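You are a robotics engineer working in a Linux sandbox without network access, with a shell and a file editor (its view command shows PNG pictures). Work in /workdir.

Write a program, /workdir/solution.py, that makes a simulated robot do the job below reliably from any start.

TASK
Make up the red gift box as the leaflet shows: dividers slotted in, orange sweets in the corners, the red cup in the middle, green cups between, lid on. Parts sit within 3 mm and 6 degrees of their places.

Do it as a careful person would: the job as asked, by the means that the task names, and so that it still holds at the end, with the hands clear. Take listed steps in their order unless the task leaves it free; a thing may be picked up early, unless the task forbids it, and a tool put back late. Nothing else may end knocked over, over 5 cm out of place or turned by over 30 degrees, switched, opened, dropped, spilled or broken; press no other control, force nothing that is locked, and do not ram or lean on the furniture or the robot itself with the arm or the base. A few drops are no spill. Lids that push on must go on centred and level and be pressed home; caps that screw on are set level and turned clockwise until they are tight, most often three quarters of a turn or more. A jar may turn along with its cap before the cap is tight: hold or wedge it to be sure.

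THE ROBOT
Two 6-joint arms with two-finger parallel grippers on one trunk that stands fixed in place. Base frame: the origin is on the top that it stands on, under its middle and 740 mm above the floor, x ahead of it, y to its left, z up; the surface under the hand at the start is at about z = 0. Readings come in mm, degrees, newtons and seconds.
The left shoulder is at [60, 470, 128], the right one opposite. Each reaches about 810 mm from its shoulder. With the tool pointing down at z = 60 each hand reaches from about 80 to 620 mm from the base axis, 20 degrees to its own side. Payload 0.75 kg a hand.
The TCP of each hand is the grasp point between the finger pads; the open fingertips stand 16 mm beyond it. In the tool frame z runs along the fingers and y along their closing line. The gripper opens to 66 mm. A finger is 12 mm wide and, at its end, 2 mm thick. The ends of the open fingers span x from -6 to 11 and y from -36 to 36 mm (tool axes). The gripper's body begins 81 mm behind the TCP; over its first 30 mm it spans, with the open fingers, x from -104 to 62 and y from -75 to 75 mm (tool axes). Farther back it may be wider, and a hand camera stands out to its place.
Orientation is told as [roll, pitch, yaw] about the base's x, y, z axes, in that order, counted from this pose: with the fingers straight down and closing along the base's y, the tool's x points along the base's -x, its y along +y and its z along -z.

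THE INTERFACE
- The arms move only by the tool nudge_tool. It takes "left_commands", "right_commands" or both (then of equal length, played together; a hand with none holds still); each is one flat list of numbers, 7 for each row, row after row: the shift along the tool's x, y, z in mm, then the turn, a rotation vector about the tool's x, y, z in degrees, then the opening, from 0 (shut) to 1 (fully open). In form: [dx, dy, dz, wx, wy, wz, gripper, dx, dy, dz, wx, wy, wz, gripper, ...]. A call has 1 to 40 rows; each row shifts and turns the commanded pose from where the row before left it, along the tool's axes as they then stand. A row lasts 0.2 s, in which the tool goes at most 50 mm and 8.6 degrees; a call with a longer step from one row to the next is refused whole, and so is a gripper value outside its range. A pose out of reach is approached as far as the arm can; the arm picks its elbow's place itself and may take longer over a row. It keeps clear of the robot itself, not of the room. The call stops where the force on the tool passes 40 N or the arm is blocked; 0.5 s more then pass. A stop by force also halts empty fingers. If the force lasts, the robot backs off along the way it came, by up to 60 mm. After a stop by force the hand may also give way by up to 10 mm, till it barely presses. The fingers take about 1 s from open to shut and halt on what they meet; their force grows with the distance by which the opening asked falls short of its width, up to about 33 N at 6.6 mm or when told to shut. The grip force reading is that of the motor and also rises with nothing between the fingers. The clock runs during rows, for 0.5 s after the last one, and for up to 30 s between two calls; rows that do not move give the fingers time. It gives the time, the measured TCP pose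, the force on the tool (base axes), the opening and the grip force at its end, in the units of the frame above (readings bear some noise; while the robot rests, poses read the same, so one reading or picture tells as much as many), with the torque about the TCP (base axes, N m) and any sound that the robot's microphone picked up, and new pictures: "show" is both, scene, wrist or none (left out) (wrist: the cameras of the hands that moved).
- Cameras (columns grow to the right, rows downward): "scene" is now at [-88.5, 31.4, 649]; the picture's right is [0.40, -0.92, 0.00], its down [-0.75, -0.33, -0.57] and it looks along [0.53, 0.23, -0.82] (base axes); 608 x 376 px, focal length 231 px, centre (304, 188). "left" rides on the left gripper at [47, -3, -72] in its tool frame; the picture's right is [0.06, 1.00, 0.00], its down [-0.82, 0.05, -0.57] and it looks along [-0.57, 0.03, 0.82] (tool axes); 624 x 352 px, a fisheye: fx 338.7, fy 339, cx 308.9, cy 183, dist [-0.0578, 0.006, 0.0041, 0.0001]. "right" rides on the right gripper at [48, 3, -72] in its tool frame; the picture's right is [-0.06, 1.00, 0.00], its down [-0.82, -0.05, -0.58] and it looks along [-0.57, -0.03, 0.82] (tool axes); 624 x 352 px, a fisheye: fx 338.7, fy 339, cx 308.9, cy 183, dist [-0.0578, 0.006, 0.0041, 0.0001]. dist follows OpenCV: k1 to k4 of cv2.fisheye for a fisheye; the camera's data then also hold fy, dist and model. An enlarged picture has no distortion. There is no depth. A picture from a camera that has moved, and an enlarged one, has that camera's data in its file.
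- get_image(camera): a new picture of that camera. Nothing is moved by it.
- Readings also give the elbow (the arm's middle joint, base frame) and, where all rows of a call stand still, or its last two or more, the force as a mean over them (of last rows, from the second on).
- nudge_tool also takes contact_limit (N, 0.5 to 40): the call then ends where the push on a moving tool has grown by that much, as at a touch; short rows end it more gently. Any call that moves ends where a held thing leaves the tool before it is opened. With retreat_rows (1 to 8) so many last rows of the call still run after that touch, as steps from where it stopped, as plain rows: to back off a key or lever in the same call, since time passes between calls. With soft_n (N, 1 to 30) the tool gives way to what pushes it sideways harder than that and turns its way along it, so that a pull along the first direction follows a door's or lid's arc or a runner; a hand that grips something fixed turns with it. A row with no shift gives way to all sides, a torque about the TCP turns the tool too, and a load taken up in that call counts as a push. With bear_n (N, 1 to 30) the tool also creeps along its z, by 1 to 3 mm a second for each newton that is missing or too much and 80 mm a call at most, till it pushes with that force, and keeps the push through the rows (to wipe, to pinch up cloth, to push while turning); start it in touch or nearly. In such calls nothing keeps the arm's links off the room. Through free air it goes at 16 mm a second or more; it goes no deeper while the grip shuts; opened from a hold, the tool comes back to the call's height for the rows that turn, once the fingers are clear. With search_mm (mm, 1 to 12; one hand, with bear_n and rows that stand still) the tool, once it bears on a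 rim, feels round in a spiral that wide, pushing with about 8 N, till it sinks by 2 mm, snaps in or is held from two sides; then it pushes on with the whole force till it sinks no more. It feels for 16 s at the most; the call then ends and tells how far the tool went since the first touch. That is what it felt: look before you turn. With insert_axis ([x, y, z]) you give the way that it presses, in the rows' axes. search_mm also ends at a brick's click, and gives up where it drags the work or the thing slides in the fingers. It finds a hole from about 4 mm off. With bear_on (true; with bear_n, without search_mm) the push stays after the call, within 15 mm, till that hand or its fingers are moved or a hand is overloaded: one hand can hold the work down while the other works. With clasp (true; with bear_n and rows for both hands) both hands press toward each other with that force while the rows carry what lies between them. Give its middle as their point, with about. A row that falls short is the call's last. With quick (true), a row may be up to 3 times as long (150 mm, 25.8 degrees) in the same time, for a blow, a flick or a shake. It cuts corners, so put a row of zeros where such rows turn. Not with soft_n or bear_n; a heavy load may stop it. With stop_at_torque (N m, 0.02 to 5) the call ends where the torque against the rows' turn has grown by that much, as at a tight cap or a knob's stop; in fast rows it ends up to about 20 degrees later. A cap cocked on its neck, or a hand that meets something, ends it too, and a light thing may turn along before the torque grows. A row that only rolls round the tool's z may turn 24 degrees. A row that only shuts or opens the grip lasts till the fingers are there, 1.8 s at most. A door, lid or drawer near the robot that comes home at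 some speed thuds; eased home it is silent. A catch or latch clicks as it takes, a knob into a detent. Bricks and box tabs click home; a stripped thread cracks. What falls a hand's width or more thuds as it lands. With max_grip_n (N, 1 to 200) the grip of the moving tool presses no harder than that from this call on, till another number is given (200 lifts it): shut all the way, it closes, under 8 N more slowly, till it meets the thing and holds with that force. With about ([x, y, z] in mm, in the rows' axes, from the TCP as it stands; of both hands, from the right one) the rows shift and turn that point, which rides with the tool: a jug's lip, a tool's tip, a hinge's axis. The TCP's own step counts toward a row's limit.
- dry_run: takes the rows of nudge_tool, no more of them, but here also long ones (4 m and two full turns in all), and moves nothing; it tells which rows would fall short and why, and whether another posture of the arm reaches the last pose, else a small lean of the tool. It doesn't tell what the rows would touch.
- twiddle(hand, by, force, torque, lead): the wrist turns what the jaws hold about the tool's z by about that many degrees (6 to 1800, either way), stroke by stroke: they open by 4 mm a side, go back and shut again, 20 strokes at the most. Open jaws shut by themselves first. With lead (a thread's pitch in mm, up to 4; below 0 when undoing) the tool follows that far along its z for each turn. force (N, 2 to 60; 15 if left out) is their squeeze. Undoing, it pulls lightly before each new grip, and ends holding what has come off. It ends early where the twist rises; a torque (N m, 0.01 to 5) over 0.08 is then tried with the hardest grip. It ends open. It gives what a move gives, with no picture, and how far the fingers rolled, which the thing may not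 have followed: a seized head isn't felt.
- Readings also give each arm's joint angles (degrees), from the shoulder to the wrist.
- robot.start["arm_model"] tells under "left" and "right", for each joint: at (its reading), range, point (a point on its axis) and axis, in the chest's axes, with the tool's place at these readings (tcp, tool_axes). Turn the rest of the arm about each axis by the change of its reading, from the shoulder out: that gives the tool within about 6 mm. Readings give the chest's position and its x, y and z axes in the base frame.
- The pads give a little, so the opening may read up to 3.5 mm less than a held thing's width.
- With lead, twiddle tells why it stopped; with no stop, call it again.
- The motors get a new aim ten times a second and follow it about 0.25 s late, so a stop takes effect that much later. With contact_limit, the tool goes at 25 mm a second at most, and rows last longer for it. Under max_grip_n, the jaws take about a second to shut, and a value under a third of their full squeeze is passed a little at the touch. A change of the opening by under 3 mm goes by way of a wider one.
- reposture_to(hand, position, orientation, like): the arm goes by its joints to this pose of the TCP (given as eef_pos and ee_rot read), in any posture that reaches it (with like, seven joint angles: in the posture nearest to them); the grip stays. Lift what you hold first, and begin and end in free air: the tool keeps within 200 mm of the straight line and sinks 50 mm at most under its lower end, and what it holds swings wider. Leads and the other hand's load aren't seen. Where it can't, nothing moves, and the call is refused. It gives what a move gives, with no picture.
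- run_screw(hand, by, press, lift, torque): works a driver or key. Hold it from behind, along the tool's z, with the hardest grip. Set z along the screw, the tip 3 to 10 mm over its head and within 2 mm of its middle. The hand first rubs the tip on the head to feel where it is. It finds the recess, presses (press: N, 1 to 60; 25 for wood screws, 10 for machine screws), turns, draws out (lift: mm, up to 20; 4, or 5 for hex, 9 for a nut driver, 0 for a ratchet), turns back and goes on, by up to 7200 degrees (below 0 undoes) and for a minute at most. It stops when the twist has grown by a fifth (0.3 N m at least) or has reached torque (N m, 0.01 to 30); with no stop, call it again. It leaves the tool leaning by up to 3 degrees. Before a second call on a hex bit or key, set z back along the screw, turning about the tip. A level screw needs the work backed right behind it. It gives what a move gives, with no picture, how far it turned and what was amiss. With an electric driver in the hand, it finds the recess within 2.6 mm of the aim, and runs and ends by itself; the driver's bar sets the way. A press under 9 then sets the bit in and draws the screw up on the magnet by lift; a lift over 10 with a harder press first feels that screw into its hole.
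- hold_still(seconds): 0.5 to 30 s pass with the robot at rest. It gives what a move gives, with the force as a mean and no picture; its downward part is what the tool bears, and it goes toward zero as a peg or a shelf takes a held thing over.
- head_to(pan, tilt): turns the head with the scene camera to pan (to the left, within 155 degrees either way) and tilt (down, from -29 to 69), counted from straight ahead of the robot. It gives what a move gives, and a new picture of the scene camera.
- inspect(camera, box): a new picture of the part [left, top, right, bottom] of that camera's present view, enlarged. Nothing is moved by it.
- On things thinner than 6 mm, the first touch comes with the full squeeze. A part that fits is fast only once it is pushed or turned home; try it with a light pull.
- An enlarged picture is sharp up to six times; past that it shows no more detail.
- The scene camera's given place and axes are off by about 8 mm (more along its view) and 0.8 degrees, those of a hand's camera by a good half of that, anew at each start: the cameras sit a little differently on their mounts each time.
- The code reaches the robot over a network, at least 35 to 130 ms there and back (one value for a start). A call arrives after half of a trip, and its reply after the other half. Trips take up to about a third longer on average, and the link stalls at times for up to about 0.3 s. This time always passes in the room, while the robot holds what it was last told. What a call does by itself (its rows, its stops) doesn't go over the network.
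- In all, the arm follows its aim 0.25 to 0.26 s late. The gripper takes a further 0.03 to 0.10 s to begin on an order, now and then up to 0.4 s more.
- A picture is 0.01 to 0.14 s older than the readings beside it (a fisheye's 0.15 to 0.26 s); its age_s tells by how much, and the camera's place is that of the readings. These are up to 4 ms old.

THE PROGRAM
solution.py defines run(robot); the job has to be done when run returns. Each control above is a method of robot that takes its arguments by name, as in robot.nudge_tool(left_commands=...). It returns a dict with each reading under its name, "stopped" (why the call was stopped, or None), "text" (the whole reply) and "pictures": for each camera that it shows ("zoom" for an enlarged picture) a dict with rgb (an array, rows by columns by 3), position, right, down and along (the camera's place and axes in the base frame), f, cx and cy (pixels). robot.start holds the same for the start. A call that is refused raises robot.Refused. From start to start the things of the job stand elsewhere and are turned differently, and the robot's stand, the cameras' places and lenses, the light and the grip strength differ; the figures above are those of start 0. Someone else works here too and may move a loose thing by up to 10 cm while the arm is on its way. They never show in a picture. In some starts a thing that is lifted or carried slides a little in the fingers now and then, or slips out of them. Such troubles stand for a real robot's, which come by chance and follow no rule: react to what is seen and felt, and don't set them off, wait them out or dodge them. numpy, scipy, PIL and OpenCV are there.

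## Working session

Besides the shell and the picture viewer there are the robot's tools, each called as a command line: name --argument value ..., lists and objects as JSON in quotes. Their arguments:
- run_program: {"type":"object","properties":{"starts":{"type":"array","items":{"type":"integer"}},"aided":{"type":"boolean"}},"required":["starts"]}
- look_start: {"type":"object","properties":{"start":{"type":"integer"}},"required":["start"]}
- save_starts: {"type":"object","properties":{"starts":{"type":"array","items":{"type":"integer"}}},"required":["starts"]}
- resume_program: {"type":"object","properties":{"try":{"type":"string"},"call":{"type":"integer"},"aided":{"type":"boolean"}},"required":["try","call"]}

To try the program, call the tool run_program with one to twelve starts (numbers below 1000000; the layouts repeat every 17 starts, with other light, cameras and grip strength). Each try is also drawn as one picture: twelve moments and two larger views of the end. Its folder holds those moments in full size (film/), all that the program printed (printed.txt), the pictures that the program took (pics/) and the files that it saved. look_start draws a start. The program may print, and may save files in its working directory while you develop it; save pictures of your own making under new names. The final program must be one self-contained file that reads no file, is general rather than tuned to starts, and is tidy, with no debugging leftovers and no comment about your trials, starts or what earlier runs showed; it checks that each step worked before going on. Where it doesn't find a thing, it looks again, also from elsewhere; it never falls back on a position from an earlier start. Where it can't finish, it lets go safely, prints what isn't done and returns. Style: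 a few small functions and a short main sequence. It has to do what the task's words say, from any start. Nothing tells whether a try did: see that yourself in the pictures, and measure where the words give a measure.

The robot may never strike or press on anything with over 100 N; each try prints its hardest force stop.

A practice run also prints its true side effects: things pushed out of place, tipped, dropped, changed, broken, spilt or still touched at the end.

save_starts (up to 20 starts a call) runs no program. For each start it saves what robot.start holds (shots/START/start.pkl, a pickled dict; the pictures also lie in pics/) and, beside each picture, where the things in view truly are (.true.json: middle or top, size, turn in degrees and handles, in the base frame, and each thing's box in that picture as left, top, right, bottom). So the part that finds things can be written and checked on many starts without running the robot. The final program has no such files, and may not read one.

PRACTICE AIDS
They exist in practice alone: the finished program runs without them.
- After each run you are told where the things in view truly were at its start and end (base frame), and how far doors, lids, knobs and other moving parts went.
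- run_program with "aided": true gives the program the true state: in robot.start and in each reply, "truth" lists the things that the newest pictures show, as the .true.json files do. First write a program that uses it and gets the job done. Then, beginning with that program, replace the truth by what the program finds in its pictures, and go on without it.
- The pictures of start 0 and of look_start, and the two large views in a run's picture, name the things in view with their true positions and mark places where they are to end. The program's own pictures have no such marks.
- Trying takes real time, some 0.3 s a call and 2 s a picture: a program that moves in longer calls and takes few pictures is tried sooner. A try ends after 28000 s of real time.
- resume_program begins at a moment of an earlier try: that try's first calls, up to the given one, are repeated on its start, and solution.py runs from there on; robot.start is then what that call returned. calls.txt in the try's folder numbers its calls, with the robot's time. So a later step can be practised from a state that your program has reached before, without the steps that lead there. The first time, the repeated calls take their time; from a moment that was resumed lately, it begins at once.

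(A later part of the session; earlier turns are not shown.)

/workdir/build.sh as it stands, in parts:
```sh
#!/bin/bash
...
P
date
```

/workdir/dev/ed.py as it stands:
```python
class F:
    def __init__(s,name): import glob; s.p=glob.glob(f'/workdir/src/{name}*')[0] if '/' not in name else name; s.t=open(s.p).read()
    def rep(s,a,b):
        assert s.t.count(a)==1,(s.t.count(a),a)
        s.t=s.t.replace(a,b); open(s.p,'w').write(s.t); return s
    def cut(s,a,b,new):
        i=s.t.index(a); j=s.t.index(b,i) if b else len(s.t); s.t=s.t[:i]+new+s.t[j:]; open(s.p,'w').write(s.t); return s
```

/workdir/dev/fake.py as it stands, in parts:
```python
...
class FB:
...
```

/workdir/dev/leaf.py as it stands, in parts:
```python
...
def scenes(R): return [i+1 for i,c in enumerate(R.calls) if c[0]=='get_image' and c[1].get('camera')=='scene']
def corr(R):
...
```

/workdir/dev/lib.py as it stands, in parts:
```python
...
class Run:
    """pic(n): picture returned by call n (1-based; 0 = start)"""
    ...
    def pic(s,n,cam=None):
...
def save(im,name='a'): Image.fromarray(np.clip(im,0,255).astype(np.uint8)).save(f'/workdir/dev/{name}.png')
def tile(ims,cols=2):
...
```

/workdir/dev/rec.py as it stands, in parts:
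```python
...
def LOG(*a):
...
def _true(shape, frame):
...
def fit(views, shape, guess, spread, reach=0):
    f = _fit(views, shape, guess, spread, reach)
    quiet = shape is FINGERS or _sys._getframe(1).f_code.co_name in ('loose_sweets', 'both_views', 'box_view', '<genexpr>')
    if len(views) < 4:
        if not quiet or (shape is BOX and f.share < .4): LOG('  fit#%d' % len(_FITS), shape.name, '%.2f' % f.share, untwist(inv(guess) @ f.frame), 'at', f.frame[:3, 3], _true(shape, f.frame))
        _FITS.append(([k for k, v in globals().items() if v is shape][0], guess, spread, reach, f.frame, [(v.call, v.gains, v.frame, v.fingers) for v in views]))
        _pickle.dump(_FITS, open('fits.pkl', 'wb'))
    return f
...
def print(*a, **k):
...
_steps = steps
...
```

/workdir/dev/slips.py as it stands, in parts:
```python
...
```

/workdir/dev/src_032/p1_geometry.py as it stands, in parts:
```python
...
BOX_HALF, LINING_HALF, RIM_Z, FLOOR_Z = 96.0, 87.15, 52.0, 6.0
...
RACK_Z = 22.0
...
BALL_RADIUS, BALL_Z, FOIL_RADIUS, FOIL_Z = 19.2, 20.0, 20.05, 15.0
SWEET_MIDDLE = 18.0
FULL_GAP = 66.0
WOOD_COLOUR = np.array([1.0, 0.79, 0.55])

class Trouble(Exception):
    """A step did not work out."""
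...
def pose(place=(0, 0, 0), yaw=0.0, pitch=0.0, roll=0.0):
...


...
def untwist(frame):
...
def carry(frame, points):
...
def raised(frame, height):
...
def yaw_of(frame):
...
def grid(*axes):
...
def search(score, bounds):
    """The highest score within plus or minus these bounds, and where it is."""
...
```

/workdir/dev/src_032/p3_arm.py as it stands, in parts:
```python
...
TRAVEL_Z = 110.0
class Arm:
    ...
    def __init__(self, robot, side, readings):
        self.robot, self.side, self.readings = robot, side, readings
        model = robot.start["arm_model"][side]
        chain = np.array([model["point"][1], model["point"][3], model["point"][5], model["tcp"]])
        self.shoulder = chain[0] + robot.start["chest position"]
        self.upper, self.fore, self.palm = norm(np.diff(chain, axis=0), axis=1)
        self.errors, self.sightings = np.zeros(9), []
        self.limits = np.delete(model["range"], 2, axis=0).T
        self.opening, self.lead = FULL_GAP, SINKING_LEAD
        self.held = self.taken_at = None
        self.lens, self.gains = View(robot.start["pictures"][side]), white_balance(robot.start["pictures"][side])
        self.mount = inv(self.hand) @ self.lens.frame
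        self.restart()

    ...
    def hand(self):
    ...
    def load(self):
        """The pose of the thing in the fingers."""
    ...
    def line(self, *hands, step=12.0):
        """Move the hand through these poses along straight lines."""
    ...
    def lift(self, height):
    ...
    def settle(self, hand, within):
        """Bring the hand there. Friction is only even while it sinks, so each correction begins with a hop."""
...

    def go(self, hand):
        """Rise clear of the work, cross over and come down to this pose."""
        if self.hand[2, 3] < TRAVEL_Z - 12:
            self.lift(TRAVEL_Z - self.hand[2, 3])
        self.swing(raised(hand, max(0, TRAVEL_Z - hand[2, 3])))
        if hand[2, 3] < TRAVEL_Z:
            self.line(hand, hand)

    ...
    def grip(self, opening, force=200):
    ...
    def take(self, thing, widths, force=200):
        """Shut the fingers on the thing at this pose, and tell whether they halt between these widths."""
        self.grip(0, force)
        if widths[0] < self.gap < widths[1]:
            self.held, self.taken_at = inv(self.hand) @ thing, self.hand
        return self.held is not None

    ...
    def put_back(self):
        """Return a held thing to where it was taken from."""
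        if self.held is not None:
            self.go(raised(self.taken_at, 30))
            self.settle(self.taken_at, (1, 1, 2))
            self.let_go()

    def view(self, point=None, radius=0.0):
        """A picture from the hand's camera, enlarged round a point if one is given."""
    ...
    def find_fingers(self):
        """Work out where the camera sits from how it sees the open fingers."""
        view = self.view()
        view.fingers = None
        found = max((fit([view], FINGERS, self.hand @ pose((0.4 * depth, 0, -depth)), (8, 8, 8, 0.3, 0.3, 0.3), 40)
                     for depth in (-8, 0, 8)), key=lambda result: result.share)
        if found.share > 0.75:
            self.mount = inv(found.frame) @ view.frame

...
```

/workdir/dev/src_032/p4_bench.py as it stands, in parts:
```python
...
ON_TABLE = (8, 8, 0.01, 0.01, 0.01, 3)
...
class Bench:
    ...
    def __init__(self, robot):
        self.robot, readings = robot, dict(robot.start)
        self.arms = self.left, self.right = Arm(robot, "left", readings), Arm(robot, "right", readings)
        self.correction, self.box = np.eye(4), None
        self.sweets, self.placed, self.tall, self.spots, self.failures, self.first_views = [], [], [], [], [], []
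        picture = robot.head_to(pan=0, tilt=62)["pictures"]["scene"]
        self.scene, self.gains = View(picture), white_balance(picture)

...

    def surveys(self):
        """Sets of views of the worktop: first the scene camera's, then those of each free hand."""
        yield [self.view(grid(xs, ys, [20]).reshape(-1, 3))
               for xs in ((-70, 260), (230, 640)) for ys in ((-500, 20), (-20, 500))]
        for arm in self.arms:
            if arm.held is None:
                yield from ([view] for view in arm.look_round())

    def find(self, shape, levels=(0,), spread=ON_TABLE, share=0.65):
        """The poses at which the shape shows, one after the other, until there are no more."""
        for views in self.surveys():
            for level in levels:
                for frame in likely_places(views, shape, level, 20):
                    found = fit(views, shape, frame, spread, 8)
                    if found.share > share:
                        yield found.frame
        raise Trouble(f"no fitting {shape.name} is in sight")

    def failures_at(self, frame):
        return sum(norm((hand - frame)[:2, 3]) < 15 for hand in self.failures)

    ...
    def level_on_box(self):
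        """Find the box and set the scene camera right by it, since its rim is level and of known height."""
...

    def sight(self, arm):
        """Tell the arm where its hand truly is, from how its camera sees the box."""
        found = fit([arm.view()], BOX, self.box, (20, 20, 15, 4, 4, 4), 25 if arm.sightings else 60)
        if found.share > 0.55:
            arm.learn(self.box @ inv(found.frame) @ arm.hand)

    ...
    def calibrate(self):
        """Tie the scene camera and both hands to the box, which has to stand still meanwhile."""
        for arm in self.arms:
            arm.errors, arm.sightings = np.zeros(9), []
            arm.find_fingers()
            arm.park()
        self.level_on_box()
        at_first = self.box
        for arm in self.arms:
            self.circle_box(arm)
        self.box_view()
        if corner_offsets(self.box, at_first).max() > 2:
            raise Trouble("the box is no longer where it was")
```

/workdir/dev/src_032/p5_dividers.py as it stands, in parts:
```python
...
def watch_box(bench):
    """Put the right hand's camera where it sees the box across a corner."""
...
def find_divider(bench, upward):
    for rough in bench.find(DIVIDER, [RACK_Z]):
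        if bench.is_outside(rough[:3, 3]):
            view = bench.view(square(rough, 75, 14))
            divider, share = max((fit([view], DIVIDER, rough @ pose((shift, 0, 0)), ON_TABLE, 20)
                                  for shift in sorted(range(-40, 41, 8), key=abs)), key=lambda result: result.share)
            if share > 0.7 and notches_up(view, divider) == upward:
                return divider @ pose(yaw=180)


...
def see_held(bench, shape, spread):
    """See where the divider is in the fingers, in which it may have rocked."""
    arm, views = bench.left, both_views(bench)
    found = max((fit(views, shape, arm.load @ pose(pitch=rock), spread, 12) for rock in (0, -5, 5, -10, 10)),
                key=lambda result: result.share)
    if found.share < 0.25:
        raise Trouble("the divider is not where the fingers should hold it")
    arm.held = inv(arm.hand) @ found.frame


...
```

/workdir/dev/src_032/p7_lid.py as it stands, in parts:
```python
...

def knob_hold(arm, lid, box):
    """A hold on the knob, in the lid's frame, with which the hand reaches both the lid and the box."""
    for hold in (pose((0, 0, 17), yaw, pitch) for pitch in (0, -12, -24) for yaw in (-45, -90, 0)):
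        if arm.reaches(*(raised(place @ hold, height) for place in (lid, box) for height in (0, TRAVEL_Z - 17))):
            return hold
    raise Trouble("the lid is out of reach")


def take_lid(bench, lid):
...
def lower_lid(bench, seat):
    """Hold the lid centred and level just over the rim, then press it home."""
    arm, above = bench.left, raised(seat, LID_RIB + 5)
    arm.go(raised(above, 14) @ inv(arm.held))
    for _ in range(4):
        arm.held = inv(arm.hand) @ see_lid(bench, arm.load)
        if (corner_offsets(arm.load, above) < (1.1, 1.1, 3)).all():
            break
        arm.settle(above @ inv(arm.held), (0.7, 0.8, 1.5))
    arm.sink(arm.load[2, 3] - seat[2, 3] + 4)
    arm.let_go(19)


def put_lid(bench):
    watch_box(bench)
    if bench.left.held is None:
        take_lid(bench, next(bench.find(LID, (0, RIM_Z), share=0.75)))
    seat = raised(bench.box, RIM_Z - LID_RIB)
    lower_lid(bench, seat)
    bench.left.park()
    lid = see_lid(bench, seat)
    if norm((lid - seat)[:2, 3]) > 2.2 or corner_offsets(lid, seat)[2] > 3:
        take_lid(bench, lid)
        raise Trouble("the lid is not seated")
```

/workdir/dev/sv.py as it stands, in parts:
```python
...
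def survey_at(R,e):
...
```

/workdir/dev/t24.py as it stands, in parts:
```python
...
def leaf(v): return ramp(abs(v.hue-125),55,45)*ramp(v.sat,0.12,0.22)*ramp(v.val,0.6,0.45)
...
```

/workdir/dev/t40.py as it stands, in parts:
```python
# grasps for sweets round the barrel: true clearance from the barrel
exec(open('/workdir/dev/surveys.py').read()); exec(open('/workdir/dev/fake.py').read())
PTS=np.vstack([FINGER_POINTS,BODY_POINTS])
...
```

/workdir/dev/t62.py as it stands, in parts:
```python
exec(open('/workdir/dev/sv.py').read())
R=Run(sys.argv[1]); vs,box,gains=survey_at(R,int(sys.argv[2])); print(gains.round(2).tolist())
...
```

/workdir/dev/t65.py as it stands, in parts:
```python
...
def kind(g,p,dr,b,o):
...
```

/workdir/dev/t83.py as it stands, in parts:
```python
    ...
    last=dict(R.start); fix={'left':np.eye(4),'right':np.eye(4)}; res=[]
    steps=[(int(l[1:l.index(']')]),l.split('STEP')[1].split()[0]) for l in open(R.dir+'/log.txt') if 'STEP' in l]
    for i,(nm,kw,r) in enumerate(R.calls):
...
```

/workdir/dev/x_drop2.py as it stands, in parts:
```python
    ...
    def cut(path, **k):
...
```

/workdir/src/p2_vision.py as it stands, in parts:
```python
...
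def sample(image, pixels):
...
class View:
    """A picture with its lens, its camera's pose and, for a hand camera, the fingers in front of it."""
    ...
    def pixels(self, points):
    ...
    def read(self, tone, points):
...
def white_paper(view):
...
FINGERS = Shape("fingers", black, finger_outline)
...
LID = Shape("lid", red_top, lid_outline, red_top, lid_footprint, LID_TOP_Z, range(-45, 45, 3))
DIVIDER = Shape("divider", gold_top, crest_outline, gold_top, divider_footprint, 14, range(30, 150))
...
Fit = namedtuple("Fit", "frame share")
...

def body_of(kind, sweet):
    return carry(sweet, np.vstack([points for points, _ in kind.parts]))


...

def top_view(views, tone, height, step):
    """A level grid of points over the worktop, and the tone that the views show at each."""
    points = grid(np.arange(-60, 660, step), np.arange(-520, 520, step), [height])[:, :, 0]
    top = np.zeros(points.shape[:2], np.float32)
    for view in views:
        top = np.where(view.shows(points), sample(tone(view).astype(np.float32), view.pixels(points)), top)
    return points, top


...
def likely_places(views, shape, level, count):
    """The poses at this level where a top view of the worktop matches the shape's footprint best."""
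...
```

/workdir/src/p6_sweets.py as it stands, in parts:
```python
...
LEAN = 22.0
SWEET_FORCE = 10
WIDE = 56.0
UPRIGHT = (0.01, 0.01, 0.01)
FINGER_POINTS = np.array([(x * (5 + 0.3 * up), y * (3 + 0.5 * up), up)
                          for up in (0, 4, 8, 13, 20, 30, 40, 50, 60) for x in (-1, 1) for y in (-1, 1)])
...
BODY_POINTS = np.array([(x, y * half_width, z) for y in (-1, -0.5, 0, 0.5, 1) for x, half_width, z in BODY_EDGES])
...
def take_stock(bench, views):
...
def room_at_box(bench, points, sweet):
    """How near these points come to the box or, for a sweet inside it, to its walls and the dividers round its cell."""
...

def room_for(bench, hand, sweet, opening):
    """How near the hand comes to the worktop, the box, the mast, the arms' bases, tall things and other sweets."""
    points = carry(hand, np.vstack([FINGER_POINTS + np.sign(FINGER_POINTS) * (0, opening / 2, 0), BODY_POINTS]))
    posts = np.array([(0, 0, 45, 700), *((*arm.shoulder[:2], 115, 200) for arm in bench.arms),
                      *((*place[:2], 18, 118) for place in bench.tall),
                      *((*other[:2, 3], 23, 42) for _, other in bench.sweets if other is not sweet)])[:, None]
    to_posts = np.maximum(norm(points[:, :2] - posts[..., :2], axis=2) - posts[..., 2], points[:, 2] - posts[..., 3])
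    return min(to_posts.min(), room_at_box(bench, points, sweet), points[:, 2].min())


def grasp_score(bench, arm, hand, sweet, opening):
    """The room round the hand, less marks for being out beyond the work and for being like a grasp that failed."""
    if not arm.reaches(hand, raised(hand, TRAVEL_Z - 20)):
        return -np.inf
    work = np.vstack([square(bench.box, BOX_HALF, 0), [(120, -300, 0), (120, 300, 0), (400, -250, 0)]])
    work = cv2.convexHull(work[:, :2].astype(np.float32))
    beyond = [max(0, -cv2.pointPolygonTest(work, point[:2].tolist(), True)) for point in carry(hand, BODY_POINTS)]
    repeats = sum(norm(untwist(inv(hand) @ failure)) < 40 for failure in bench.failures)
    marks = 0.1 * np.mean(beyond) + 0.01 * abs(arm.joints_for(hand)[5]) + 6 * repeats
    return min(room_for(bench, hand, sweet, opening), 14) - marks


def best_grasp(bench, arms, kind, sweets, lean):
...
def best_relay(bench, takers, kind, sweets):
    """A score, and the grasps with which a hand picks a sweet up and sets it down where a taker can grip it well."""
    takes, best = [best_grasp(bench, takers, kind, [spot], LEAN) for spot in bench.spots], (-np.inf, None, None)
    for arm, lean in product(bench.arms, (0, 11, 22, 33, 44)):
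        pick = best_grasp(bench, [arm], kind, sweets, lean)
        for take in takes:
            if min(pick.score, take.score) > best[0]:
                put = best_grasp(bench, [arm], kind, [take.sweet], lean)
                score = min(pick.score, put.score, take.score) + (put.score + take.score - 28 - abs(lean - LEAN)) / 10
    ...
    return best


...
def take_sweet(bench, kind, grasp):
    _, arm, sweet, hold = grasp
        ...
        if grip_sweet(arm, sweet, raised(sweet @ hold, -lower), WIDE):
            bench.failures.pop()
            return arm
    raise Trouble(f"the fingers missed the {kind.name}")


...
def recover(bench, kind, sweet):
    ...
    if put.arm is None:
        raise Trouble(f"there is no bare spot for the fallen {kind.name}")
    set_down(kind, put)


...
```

```bash
cd /workdir && python dev/slips.py 02 03[012] 2>&1 | grep "held thing" | cut -c1-14,58-200; python - <<'E'
exec(open('/workdir/dev/lib.py').read())
fs=['310/pics/603_zoom','310/pics/626_zoom','310/pics/629_left','316/pics/714_zoom','316/pics/735_zoom','316/pics/738_left']
ims=[np.array(Image.open('runs/034_start'+f+'.png'))[...,:3] for f in fs]
save(cv2.resize(tile(ims,3),None,fx=.7,fy=.7,interpolation=cv2.INTER_AREA))
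E
```

```text
start51 562 l t gap 35.9 F 9.4 dt 2.4 calls 1 d [ 1.7 -4.2 57.7] at [166.   86.8] -> (' laddu', [151.0, 90.0, 19.0], 0)
start51 582 l t gap 40.0 F 9.7 dt 1.4 calls 1 d [ 1.2 -3.4 18.9] at [166.4  88.3] -> (' laddu', [150.0, 90.0, 19.0], 0)
start51 715 l t gap 39.8 F 8.9 dt 1.5 calls 1 d [ 1.6 -3.9 24.2] at [165.7  86.5] -> (' laddu', [149.0, 88.0, 19.0], 0)
start52 287 r e gap 40.4 F 8.3 dt 5.2 calls 2 d [-34.9 267.1  62.6] at [361.5 -24. ] -> None
start52 600 r e gap 39.9 F 8.7 dt 2.7 calls 1 d [ 0.7  1.8 68.2] at [195.2 -22.8] -> (' laddu', [184.0, -36.0, 19.0], 0)
start57 386 r   gap 40.0 F 8.6 dt 2.1 calls 1 d [ 2.2  2.5 49.6] at [ 317.4 -296.9] -> (' rings', [316.0, -311.0, 20.0], 0)
start59 483 l   gap 35.8 F 7.8 dt 3.0 calls 1 d [-0.7 -1.6 81.9] at [155.3  94.9] -> (' laddu', [145.0, 98.0, 19.0], 0)
start62 444 l t gap 39.9 F 8.3 dt 1.2 calls 1 d [ 0.5 -2.6 17. ] at [66.5 83. ] -> (' laddu', [50.0, 80.0, 19.0], 0)
start62 643 r   gap 55.9 F 0.0 dt 5.8 calls 4 d [ -2.3  -1.2 -38. ] at [ 345.7 -173.6] -> (' laddu', [360.0, -206.0, 23.0], 0)
start72 439 r   gap 56.0 F 0.0 dt 7.5 calls 5 d [ -2.6  -0.8 -34.2] at [ 235.7 -105. ] -> (' laddu', [233.0, -139.0, 23.0], 0)
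start72 565 l   gap 17.2 F 33.1 dt 2.4 calls 1 d [ 1.2 -0.7 60.1] at [514.4 284.9] -> ('ow lid', [511.0, 290.0, 17.0], 0)
start77 551 r   gap 35.6 F 7.9 dt 5.0 calls 2 d [-43.3 183.3  80.4] at [ 411.4 -237.2] -> (' laddu', [391.0, -247.0, 23.0], 0)
start90 448 r   gap 39.9 F 8.1 dt 1.3 calls 1 d [ 1.8  3.4 17.9] at [ 120.7 -335.5] -> (' rings', [110.0, -353.0, 16.0], 0)
start91 450 r   gap 40.1 F 11.1 dt 4.7 calls 2 d [  0.2 168.   85.1] at [376.7 -62.9] -> ('ivider', [345.0, -30.0, 20.0], 180)
start93 580 r e gap 35.8 F 9.1 dt 5.7 calls 2 d [ 58.2 207.6  85.9] at [173.4 -53.9] -> (' laddu', [135.0, -112.0, 19.0], 0)
start95 523 r   gap 56.0 F 0.1 dt 4.8 calls 3 d [  0.2  -1.3 -36. ] at [ 320.7 -162.9] -> (' laddu', [314.0, -189.0, 23.0], 0)
tart128 280 r   gap 40.7 F 8.2 dt 4.8 calls 2 d [  1.5 168.8 102.3] at [ 384.6 -137.9] -> None
tart131 511 r   gap 39.7 F 8.9 dt 1.1 calls 1 d [0.6 0.9 7.9] at [ 230.6 -151.8] -> (' laddu', [222.0, -173.0, 23.0], 0)
tart148 316 r   gap 40.6 F 8.2 dt 4.5 calls 2 d [76.1 64.4 74.6] at [224.2 -62.1] -> None
tart166 447 r e gap 40.7 F 8.8 dt 5.5 calls 2 d [ 0.6  0.6 88.7] at [ 307.3 -161.8] -> (' laddu', [288.0, -148.0, 23.0], 112)
tart166 516 r   gap 36.5 F 8.6 dt 2.6 calls 1 d [-0.1 -1.9 45.7] at [403.1 -45.7] -> (' laddu', [401.0, -58.0, 25.0], 0)
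tart196 520 r   gap 35.9 F 8.1 dt 10.8 calls 7 d [  7.1 132.5  43.1] at [316.4 -59.5] -> (' laddu', [308.0, -65.0, 25.0], 0)
tart148 139 l t gap 40.0 F 8.2 dt 3.0 calls 3 d [ 0.5 -0.3 49.3] at [369.5  15. ] -> (' rings', [383.0, 17.0, 22.0], 0)
tart148 597 r   gap 32.0 F 8.5 dt 1.3 calls 1 d [ 1.2  1.  12.7] at [274.9 -48.8] -> (' laddu', [267.0, -68.0, 24.0], 120)
tart148 639 r   gap 32.5 F 7.8 dt 1.3 calls 1 d [ 7.2 -0.7 10.6] at [276.6 -62.4] -> (' laddu', [260.0, -72.0, 25.0], 112)
tart199 316 l t gap 40.5 F 8.7 dt 2.4 calls 1 d [ 1.3 -1.8 43.2] at [316.8  -1.9] -> (' coils', [326.0, 2.0, 22.0], 0)
tart196 500 r e gap 39.9 F 8.6 dt 3.0 calls 1 d [ 1.1  0.6 83.8] at [ 246.2 -159.6] -> None
tart199 610 l t gap 16.9 F 30.9 dt 2.3 calls 1 d [ 2.8 -1.5 58.1] at [489.8 230.4] -> None
tart226 375 r   gap 40.6 F 8.9 dt 4.8 calls 2 d [118.5 135.2 124.2] at [ 192.8 -132.1] -> (' rings', [149.0, -136.0, 24.0], 133)
tart226 705 r   gap 40.0 F 8.8 dt 1.2 calls 1 d [ 0.4  3.2 15.1] at [104.2 -67.6] -> (' laddu', [95.0, -66.0, 19.0], 0)
tart231 489 r   gap 56.3 F 0.0 dt 6.7 calls 4 d [  2.   -2.  -36.4] at [ 319.7 -162.5] -> (' laddu', [313.0, -189.0, 23.0], 0)
tart234 541 r e gap 36.0 F 10.0 dt 3.6 calls 1 d [ 1.9 -0.2 90.2] at [ 253.6 -306.9] -> (' laddu', [238.0, -308.0, 23.0], 0)
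tart241 370 r   gap 41.0 F 9.4 dt 10.9 calls 5 d [ 49.1 317.1  37.4] at [331.2  42.3] -> (' rings', [328.0, 54.0, 25.0], 83)
tart241 410 l t gap 38.5 F 9.0 dt 2.3 calls 1 d [ 3.1  0.  40.3] at [320.2  30.2] -> ('ivider', [324.0, 22.0, 20.0], 180)
tart241 449 l t gap 42.3 F 8.8 dt 2.2 calls 2 d [ 5.7 11.5 13. ] at [322.3  47.6] -> (' rings', [314.0, 53.0, 25.0], 83)
```

View /workdir/dev/a.png

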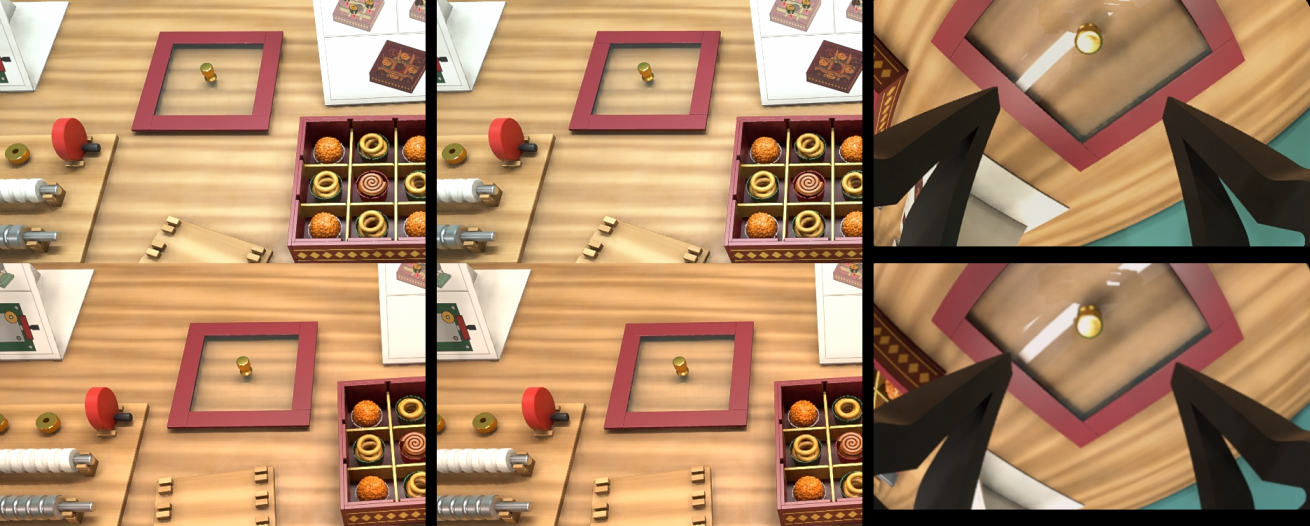

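```bash
cd /workdir && cat > dev/t84.py <<'E'
__name__='x'; exec(open('/workdir/dev/leaf.py').read())
import time
LV=pickle.load(open('dev/leaves.pkl','rb'))
def find_leaflet(view,near):
    white=white_paper(view).astype(np.float32)
    sheet = grid([0], range(-235, 236, 10), range(-25, 200, 10))[0]
    on = (abs(sheet[..., 1]) < 210) & (sheet[..., 2] > 0)
    foot=lambda t: near@pose((*t[:2],0),t[2])
    def score(t):
        s=sample(white,view.pixels(carry(foot(t)@pose(pitch=28),sheet))); return s[on].mean()-s[~on].mean()
    sh,t=search(score,(150,300,45)); return Fit(foot(t),sh)
ims=[]; seen=set()
for name,(lay,B,Ld,a,c) in LV.items():
    R=Run(name); C,gn=corr(R); v=View(R.pic(scenes(R)[0],'scene'),gn); v.frame=C@v.frame; t=time.time()
    fs=[find_leaflet(v,pose((500,y,0))) for y in (0,-750,750)]
    print(lay,name[-3:],*['| %.2f %s %d'%(f.share,f.frame[:2,3].astype(int),yaw_of(f.frame)) for f in fs],'err',(fs[0].frame[:3,3]-(a+c)/2)[:2],'%.1fs'%(time.time()-t))
    if lay in (1,5,11,13) and lay not in seen:
        seen.add(lay); im=cv2.resize(v.rgb,None,fx=1.3,fy=1.3)
        for f in fs: cv2.polylines(im,[np.int32(1.3*v.pixels(carry(f.frame@pose(pitch=28),[(0,210,0),(0,-210,0),(0,-210,297),(0,210,297)])))],True,(255,0,255))
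        ims.append(im[:300])
save(tile(ims,2))
E
python dev/t84.py
```

```text
0 238 | 0.84 [520   0] 2 | 0.54 [ 478 -588] 0 | 0.49 [356 864] 3 err [-5.3  0.8] 0.6s
0 221 | 0.84 [527  -6] 1 | 0.58 [ 479 -577] 0 | 0.38 [451 673] 44 err [-6.2  2.1] 0.3s
1 222 | 0.85 [ 509 -120] 0 | 0.53 [ 460 -627] 43 | 0.55 [518 617] -2 err [-7.   0.3] 0.4s
2 223 | 0.78 [498 -52] -4 | 0.54 [ 485 -601] 2 | 0.45 [500 640] -35 err [-6.2  1.4] 0.3s
3 224 | 0.83 [ 507 -118] 0 | 0.52 [ 476 -615] 44 | 0.51 [505 616] -1 err [-8.6  0.7] 0.4s
3 241 | 0.84 [ 489 -113] 0 | 0.50 [ 468 -632] 1 | 0.48 [481 644] 0 err [-7.7  5.5] 0.4s
4 225 | 0.83 [487 -84] 2 | 0.55 [ 498 -607] 1 | 0.46 [511 643] -33 err [-8.8  0.9] 0.5s
5 226 | 0.84 [ 516 -104] -2 | 0.51 [ 475 -662] 0 | 0.52 [505 607] -1 err [-9.  5.] 0.4s
6 227 | 0.84 [ 490 -150] 1 | 0.50 [ 470 -665] 2 | 0.51 [491 605] 0 err [-5.8  1.4] 0.4s
6 t91 | 0.84 [ 500 -154] 1 | 0.48 [ 479 -680] 1 | 0.51 [504 608] 0 err [-9.6  2.9] 0.4s
7 228 | 0.84 [486 -54] -1 | 0.57 [ 475 -602] 1 | 0.45 [446 604] 44 err [-11.4   2.1] 0.4s
8 229 | 0.83 [504 -82] 0 | 0.55 [ 455 -598] 6 | 0.42 [508 637] -41 err [-4.6  2.7] 0.4s
9 196 | 0.84 [ 491 -121] -1 | 0.51 [ 490 -634] 35 | 0.50 [505 609] -33 err [-3.5  1.6] 0.5s
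9 230 | 0.83 [ 501 -124] -1 | 0.52 [ 502 -631] 36 | 0.51 [506 608] -1 err [-6.7  4.7] 0.4s
10 231 | 0.83 [ 475 -203] 0 | 0.43 [ 408 -680] -31 | 0.56 [500 609] 0 err [-9.4  5.8] 0.4s
11 232 | 0.84 [456 -62] 5 | 0.53 [ 428 -623] 2 | 0.44 [460 622] -43 err [-9.2  0.8] 0.5s
12 199 | 0.78 [ 455 -226] 0 | 0.54 [ 469 -983] 36 | 0.62 [497 613] -1 err [-4.3  5.7] 0.5s
12 233 | 0.80 [ 463 -210] 0 | 0.51 [ 482 -622] 40 | 0.50 [509 605] -34 err [-4.3  6.1] 0.4s
13 200 | 0.84 [ 498 -106] -4 | 0.54 [ 464 -627] 44 | 0.53 [494 605] -1 err [-6.8  3.4] 0.5s
13 234 | 0.73 [ 509 -100] -4 | 0.52 [ 491 -643] 33 | 0.57 [515 624] -1 err [-7.4  2.4] 0.5s
14 235 | 0.82 [ 497 -123] 0 | 0.58 [ 490 -600] 1 | 0.44 [487 743] 6 err [-5.8  3.4] 0.5s
15 236 | 0.85 [ 525 -133] -3 | 0.51 [ 506 -630] 39 | 0.48 [507 611] -32 err [-5.1  3.2] 0.5s
16 237 | 0.83 [ 485 -138] 6 | 0.48 [ 450 -670] 1 | 0.51 [466 592] -35 err [-6.2  2.3] 0.4s
```

View /workdir/dev/a.png

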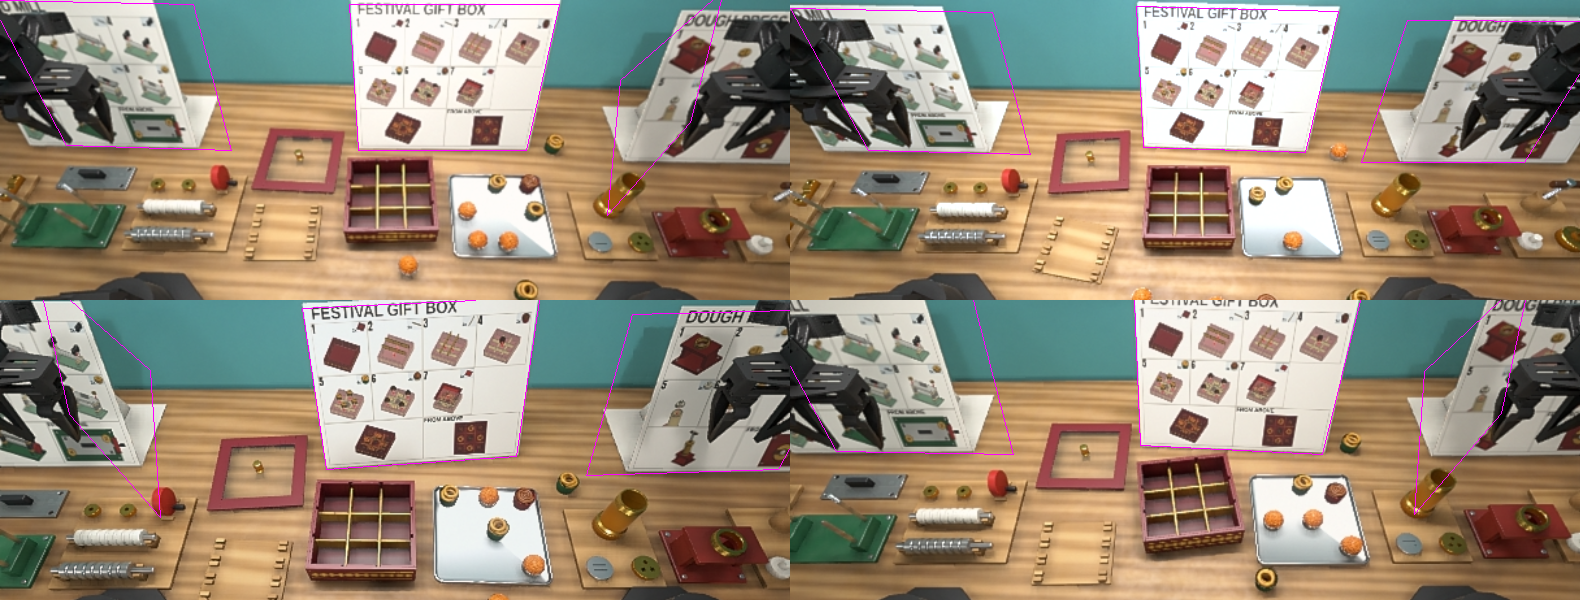

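```bash
cd /workdir && python - <<'E'
exec(open('dev/ed.py').read())
F('p1').rep('''SWEET_MIDDLE = 18.0
''','''SWEET_MIDDLE = 18.0
LEAFLET_HALF, LEAFLET_LEAN = 210.0, 28.0
''')
F('p2').rep('''def top_view(views''','''def fit_leaflet(view):
    """The middle of the foot of the white sheet that leans back behind the work."""
    white = white_paper(view).astype(np.float32)
    sheet = grid([0], range(-235, 236, 10), range(-25, 200, 10))[0]
    on = (abs(sheet[..., 1]) < LEAFLET_HALF) & (sheet[..., 2] > 0)

    def foot(trial):
        return pose((500 + trial[0], trial[1], 0), trial[2])

    def score(trial):
        seen = sample(white, view.pixels(carry(foot(trial) @ pose(pitch=LEAFLET_LEAN), sheet)))
        return seen[on].mean() - seen[~on].mean()

    share, best = search(score, (200, 350, 25))
    return Fit(foot(best), share)


def top_view(views''')
p=F('p3')
p.rep('''    def go(self, hand):
        """Rise clear of the work, cross over and come down to this pose."""
        if self.hand[2, 3] < TRAVEL_Z - 12:
            self.lift(TRAVEL_Z - self.hand[2, 3])
''','''    def rise(self):
        if self.hand[2, 3] < TRAVEL_Z - 12:
            self.lift(TRAVEL_Z - self.hand[2, 3])

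    def go(self, hand):
        """Rise clear of the work, cross over and come down to this pose."""
        self.rise()
''')
p.rep('self.held = self.taken_at = None','self.held = self.rest = None')
p.rep('self.held, self.taken_at = inv','self.held, self.rest = inv')
p.rep('''        """Return a held thing to where it was taken from."""
        if self.held is not None:
            self.go(raised(self.taken_at, 30))
            self.settle(self.taken_at, (1, 1, 2))''','''        """Set a held thing down where it is known to rest safely."""
        if self.held is not None:
            self.go(raised(self.rest, 30))
            self.settle(self.rest, (1, 1, 2))''')
p=F('p4')
p.rep('self.correction, self.box = np.eye(4), None','self.correction, self.box, self.leaflet = np.eye(4), None, None')
p.rep('''    def surveys(self):''','''    def draw_in(self, arm, clearance):
        """Bring the held thing straight in until it can cross over this far in front of the leaflet."""
        beyond = (inv(self.leaflet) @ arm.load)[0, 3] + clearance
        if beyond > 0:
            arm.rise()
            arm.line(pose(-beyond * self.leaflet[:3, 0]) @ arm.hand, step=20)

    def surveys(self):''')
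p.rep('''    def sight(self, arm):''','''    def find_leaflet(self):
        self.leaflet, share = fit_leaflet(self.view(grid((300, 800), (-560, 560), (0, 200)).reshape(-1, 3)))
        if share < 0.55:
            raise Trouble("the leaflet is not in sight")

    def sight(self, arm):''')
p.rep('''        self.level_on_box()
        at_first''','''        self.level_on_box()
        self.find_leaflet()
        at_first''')
p=F('p6')
p.cut('def room_for(','def grasp_score','''def room_at_leaflet(bench, hand):
    """How far the hand's body stays in front of the leaflet's plane, less a margin. Other leaflets stand in it too."""
    return -carry(inv(bench.leaflet @ pose(pitch=LEAFLET_LEAN)) @ hand, BODY_POINTS)[:, 0].max() - 10


def room_for(bench, hand, sweet, opening):
    """How near the hand comes to the worktop, the box, the leaflet, the robot itself, tall things and other sweets."""
    points = carry(hand, np.vstack([FINGER_POINTS + np.sign(FINGER_POINTS) * (0, opening / 2, 0), BODY_POINTS]))
    posts = np.array([(0, 0, 45, 700), *((*arm.shoulder[:2], 115, 200) for arm in bench.arms),
                      *((*place[:2], 18, 118) for place in bench.tall),
                      *((*other[:2, 3], 23, 42) for _, other in bench.sweets if other is not sweet)])[:, None]
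    to_posts = np.maximum(norm(points[:, :2] - posts[..., :2], axis=2) - posts[..., 2], points[:, 2] - posts[..., 3])
    return min(to_posts.min(), room_at_box(bench, points, sweet), room_at_leaflet(bench, hand), points[:, 2].min())


''')
p.rep('''            bench.failures.pop()
''','''            bench.failures.pop()
            bench.draw_in(arm, SWEET_CLEARANCE)
''')
p.rep('''        raise Trouble(f"there is no bare spot for the fallen {kind.name}")
''','''        raise Trouble(f"there is no bare spot for the fallen {kind.name}")
    bench.draw_in(arm, SWEET_CLEARANCE)
''')
p.rep('''SWEET_FORCE = 10
''','''SWEET_FORCE = 10
SWEET_CLEARANCE = 60.0
''')
p.rep('(0, 11, 22, 33, 44)','(-11, 0, 11, 22, 33, 44)')
p=F('p7')
p.rep('for yaw in (-45, -90, 0)','for yaw in (-25, 0, -45)')
p.rep('''    arm.go(raised(above, 14) @ inv(arm.held))
''','''    bench.draw_in(arm, BOX_HALF + 15)
    arm.rest = seat @ inv(arm.held)
    arm.go(raised(above, 14) @ inv(arm.held))
''')
E
./build.sh dev/rec.py; cat dev/fake.py; cat dev/sv.py; cat dev/x_drop2.py
```

```text
built 1617 lines
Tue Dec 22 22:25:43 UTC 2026
class Fake:
    def __init__(s,st): s.start=st
    def reposture_to(s,**k): return {}
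class FB:
    def __init__(s,R,box):
        s.arms=s.left,s.right=[Arm(Fake(R.start),sd,dict(R.start)) for sd in('left','right')]; s.box=box; s.failures=[]; s.tall=[]; s.is_outside=lambda p:Bench.is_outside(s,p)
exec(open('/workdir/dev/lib.py').read())
def survey_at(R,e):
    fs=pickle.load(open(R.dir+'/fits.pkl','rb')); box=None
    for f in fs:
        c,g,fr,fi=f[5][0]
        if fi is not None or c>e: continue
        if f[0]=='BOX': box=f[4]; corr=fr@inv(View(R.pic(c)).frame) if c>e-12 else None; gains=g
    vs=[View(R.pic(k),gains) for k in range(e-3,e+1)]
    for v in vs: v.frame=corr@v.frame
    return vs,box,gains

_rng = np.random.default_rng(); _dropped = []; _sic = set_in_cell
def set_in_cell(bench, arm, kind, cell):
    """practice only: the first sweet for each cell is dropped at a random row of its way"""
    if arm.held is None or len(bench.placed) in _dropped: return _sic(bench, arm, kind, cell)
    _dropped.append(len(bench.placed)); play = arm.play; hand = bench.box @ cell @ cell_hold(arm, kind, bench.box, cell)
    def cut(path, **k):
        out = np.array([abs((inv(bench.box) @ arm.hand_at(j, arm.errors))[:2, 3]).max() for j in path])
        rows = np.flatnonzero(out > 150) if _rng.random() > INSIDE else np.flatnonzero(out < 125)
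        i = _rng.choice(rows) if len(rows) else 0
        tools = [arm.forward(j) for j in [arm.aim, *path[:i + 3]]]
        rows = [[*untwist(inv(a) @ b), 0 if n < i else 1] for n, (a, b) in enumerate(zip(tools, tools[1:]))]
        arm.readings.update(arm.robot.nudge_tool(**{arm.side + "_commands": np.ravel(rows[:40]).tolist()})); arm.held = None; arm.opening = FULL_GAP; arm.restart(); play([arm.aim] * 2)
    arm.lift(TRAVEL_Z + EXTRA - arm.hand[2, 3]); arm.play = cut
    try: arm.swing(raised(hand, TRAVEL_Z - hand[2, 3]))
    finally: del arm.play
    raise Trouble('DROPPED')
def put_lid(bench): pass
```

```bash
cd /workdir && cat > dev/t85.py <<'E'
__name__='x'; exec(open('/workdir/dev/leaf.py').read()); exec(open('/workdir/dev/sv.py').read()); exec(open('/workdir/dev/fake.py').read())
LV=pickle.load(open('dev/leaves.pkl','rb')); seen=set()
def d(b,g):
    h=g.sweet@g.hold; P=carry(h,BODY_POINTS); k=np.tan(np.radians(28)); dough=np.maximum((470+k*P[:,2]-P[:,0])*.88,P[:,1]+470).min()
    return '%s y%d l%d s%.0f leaf %d dough %d'%(g.arm.side[0],yaw_of(h),np.degrees(np.arcsin(-h[2,0])),g.score,room_at_leaflet(b,h)+10,dough) if g.arm else 'none'
for name,(lay,B,Ld,a,c) in LV.items():
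    if lay in seen: continue
    seen.add(lay); R=Run(name); C,gn=corr(R); v=View(R.pic(scenes(R)[0],'scene'),gn); v.frame=C@v.frame
    e=[int(l[1:l.index(']')]) for l in open(R.dir+'/log.txt') if ' sweets ' in l][0]
    vs,box,_=survey_at(R,e); b=FB(R,box); b.leaflet=fit_leaflet(v).frame; b.first_views=[]; b.placed=[]; take_stock(b,vs)
    for kind,s in b.sweets:
        if s[0,3]<b.leaflet[0,3]-85: continue
        g=best_grasp(b,b.arms,kind,[s],LEAN); out=[lay,kind.name[0],s[:2,3].astype(int),'|',d(b,g)]
        if g.score<6:
            sc,pick,put=best_relay(b,b.arms,kind,[s]); out+=['| relay %.0f'%sc,'USED' if sc>g.score+6 else '',d(b,pick)]
        print(*out,flush=True)
    arm=b.left; h=knob_hold(arm,Ld,B); print('   lid hold',int(yaw_of(h)),int(np.degrees(np.arcsin(-h[2,0]))))
E
python dev/t85.py
```

```text
Traceback (most recent call last):
  File "/workdir/dev/t85.py", line 10, in <module>
    vs,box,_=survey_at(R,e); b=FB(R,box); b.leaflet=fit_leaflet(v).frame; b.first_views=[]; b.placed=[]; take_stock(b,vs)
                                                                                                         ~~~~~~~~~~^^^^^^
  File "<string>", line 1120, in take_stock
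  File "<string>", line 1106, in loose_sweets
AttributeError: 'FB' object has no attribute 'failures_at'. Did you mean: 'failures'?
```

```bash
cd /workdir && echo "    failures_at=lambda s,f:0" >> dev/fake.py && python dev/t85.py
```

```text
   lid hold -25 0
1 g [ 512 -389] | r y150 l21 s2 leaf 29 dough 51 | relay 1  r y150 l21 s2 leaf 29 dough 51
   lid hold -25 0
2 g [ 470 -373] | r y135 l22 s4 leaf 25 dough 66 | relay 4  r y135 l22 s4 leaf 25 dough 66
2 o [ 433 -107] | r y149 l22 s12 leaf 82 dough 301
   lid hold -25 0
3 r [ 472 -397] | r y119 l21 s4 leaf 35 dough 48 | relay 4  r y119 l21 s4 leaf 35 dough 48
   lid hold -25 0
4 o [ 469 -339] | r y134 l22 s8 leaf 36 dough 99
   lid hold -25 0
5 o [ 493 -388] | r y134 l22 s4 leaf 25 dough 50 | relay 4  r y134 l33 s5 leaf 34 dough 64
   lid hold -25 0
6 o [ 462 -412] | r y119 l22 s3 leaf 32 dough 40 | relay 3  r y119 l22 s3 leaf 32 dough 40
   lid hold -25 0
7 g [ 450 -327] | r y134 l21 s9 leaf 43 dough 112
7 o [425 -12] | r y179 l22 s11 leaf 86 dough 382
   lid hold -25 0
8 r [ 478 -346] | r y135 l21 s8 leaf 34 dough 93
8 g [448 -66] | r y150 l22 s12 leaf 78 dough 342
   lid hold -25 0
9 o [ 448 -417] | r y104 l22 s1 leaf 21 dough 56 | relay 1  r y104 l22 s1 leaf 21 dough 56
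9 g [ 437 -138] | r y150 l22 s12 leaf 77 dough 270
   lid hold -25 0
10 r [ 417 -394] | r y105 l21 s7 leaf 42 dough 85
   lid hold -25 -12
11 g [ 387 -355] | r y105 l22 s10 leaf 70 dough 111
   lid hold -25 0
12 g [ 378 -238] | r y120 l22 s13 leaf 71 dough 200
   lid hold -25 0
13 g [ 499 -375] | r y150 l21 s-6 leaf 14 dough 66 | relay -3  r y150 l32 s-2 leaf 31 dough 76
   lid hold -25 0
14 r [ 424 -268] | r y119 l21 s12 leaf 68 dough 170
14 g [ 420 -121] | r y149 l21 s13 leaf 99 dough 287
14 g [ 421 -194] | r y105 l22 s12 leaf 58 dough 245
   lid hold -25 0
15 g [ 481 -401] | r y120 l21 s4 leaf 31 dough 41 | relay 4  r y120 l21 s4 leaf 31 dough 41
   lid hold -25 0
16 o [416   9] | l y179 l22 s10 leaf 75 dough 404
   lid hold -25 0
```

```bash
cd /workdir && python - <<'E'
exec(open('dev/ed.py').read())
F('p2').rep('''def body_of(''','''def best_fit(views, shape, guesses, spread, reach):
    fits = [fit(views, shape, guess, spread, reach) for guess in guesses]
    return max(fits, key=lambda found: found.share, default=Fit(None, 0.0))


def body_of(''')
F('p3').rep('''        found = max((fit([view], FINGERS, self.hand @ pose((0.4 * depth, 0, -depth)), (8, 8, 8, 0.3, 0.3, 0.3), 40)
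                     for depth in (-8, 0, 8)), key=lambda result: result.share)
''','''        guesses = [self.hand @ pose((0.4 * depth, 0, -depth)) for depth in (-8, 0, 8)]
        found = best_fit([view], FINGERS, guesses, (8, 8, 8, 0.3, 0.3, 0.3), 40)
''')
p=F('p5')
p.rep('''            divider, share = max((fit([view], DIVIDER, rough @ pose((shift, 0, 0)), ON_TABLE, 20)
                                  for shift in sorted(range(-40, 41, 8), key=abs)), key=lambda result: result.share)
''','''            guesses = [rough @ pose((shift, 0, 0)) for shift in sorted(range(-40, 41, 8), key=abs)]
            divider, share = best_fit([view], DIVIDER, guesses, ON_TABLE, 20)
''')
p.rep('''    found = max((fit(views, shape, arm.load @ pose(pitch=rock), spread, 12) for rock in (0, -5, 5, -10, 10)),
                key=lambda result: result.share)
''','''    found = best_fit(views, shape, [arm.load @ pose(pitch=rock) for rock in (0, -5, 5, -10, 10)], spread, 12)
''')
p=F('p7')
p.rep('''def knob_hold(''','''def find_lid(bench):
    """The lid's pose: flat on the worktop or else, as after a slip, propped up on the rack or the box."""
    for views in bench.surveys():
        for levels, tilts, spread in (([0], [0], ON_TABLE), ([20, RIM_Z], [0, -12, 12], (8, 8, 10, 6, 6, 3))):
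            places = [place for level in levels for place in likely_places(views, LID, level, 3)]
            guesses = [place @ pose(pitch=pitch, roll=roll) for place, pitch, roll in product(places, tilts, tilts)]
            lid, share = best_fit(views, LID, guesses, spread, 12)
            if share > 0.75:
                return lid
    raise Trouble("the lid is not in sight")


def knob_hold(''')
p.rep('next(bench.find(LID, (0, RIM_Z), share=0.75))','find_lid(bench)')
p=F('p4')
p.cut('    def find(self, shape','    def failures_at','''    def find(self, shape, level=0, spread=ON_TABLE, share=0.65):
        """The poses at which the shape shows, one after the other, until there are no more."""
        for views in self.surveys():
            for frame in likely_places(views, shape, level, 20):
                found = fit(views, shape, frame, spread, 8)
                if found.share > share:
                    yield found.frame
        raise Trouble(f"no fitting {shape.name} is in sight")

''')
F('p5').rep('bench.find(DIVIDER, [RACK_Z])','bench.find(DIVIDER, RACK_Z)')
p=F('dev/rec.py')
p.rep("'<genexpr>')","'<genexpr>', '<listcomp>', 'best_fit')")
open('dev/rec.py','a').write('''_bf = best_fit
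def best_fit(views, shape, guesses, spread, reach):
    f = _bf(views, shape, guesses, spread, reach)
    if shape is LID and f.share: LOG('  best lid', len(guesses), '%.2f' % f.share, untwist(f.frame), _true(shape, f.frame))
    return f
_fl = fit_leaflet
def fit_leaflet(view):
    f = _fl(view); LOG('  LEAFLET %.2f' % f.share, untwist(f.frame)); return f
''')
open('dev/x_lid.py','w').write('''

_rng = np.random.default_rng(); _first = []
def drop_lid(bench):
    """practice only: the lid is let fall somewhere on its way"""
    watch_box(bench); arm = bench.left
    if arm.held is None: take_lid(bench, find_lid(bench))
    if not _first: _first.append(arm.load)
    a, c = _first[0][:2, 3], bench.box[:2, 3]; b = a - max(0, (inv(bench.leaflet) @ _first[0])[0, 3] + 111) * bench.leaflet[:2, 0]
    t = _rng.uniform(-0.3, 1); p = b + t * (c - b) if t > 0 else b - t * (a - b) / 0.4
    bench.draw_in(arm, 111); arm.rise()
    at = lambda p: pose((*p, TRAVEL_Z - 17), yaw_of(bench.box)) @ inv(arm.held)
    arm.line(at(b)); arm.line(at(p)); arm.held = None; arm.grip(FULL_GAP); arm.lift(40); LOG('DROPPED %.2f' % t, p - c)
def steps():
    L = list(_steps()); return L[:5] + [('drop', drop_lid, ())] * 6 + L[-1:]
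''')
E
./build.sh dev/rec.py dev/x_lid.py
```

```text
built 1655 lines
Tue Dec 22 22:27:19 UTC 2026
```

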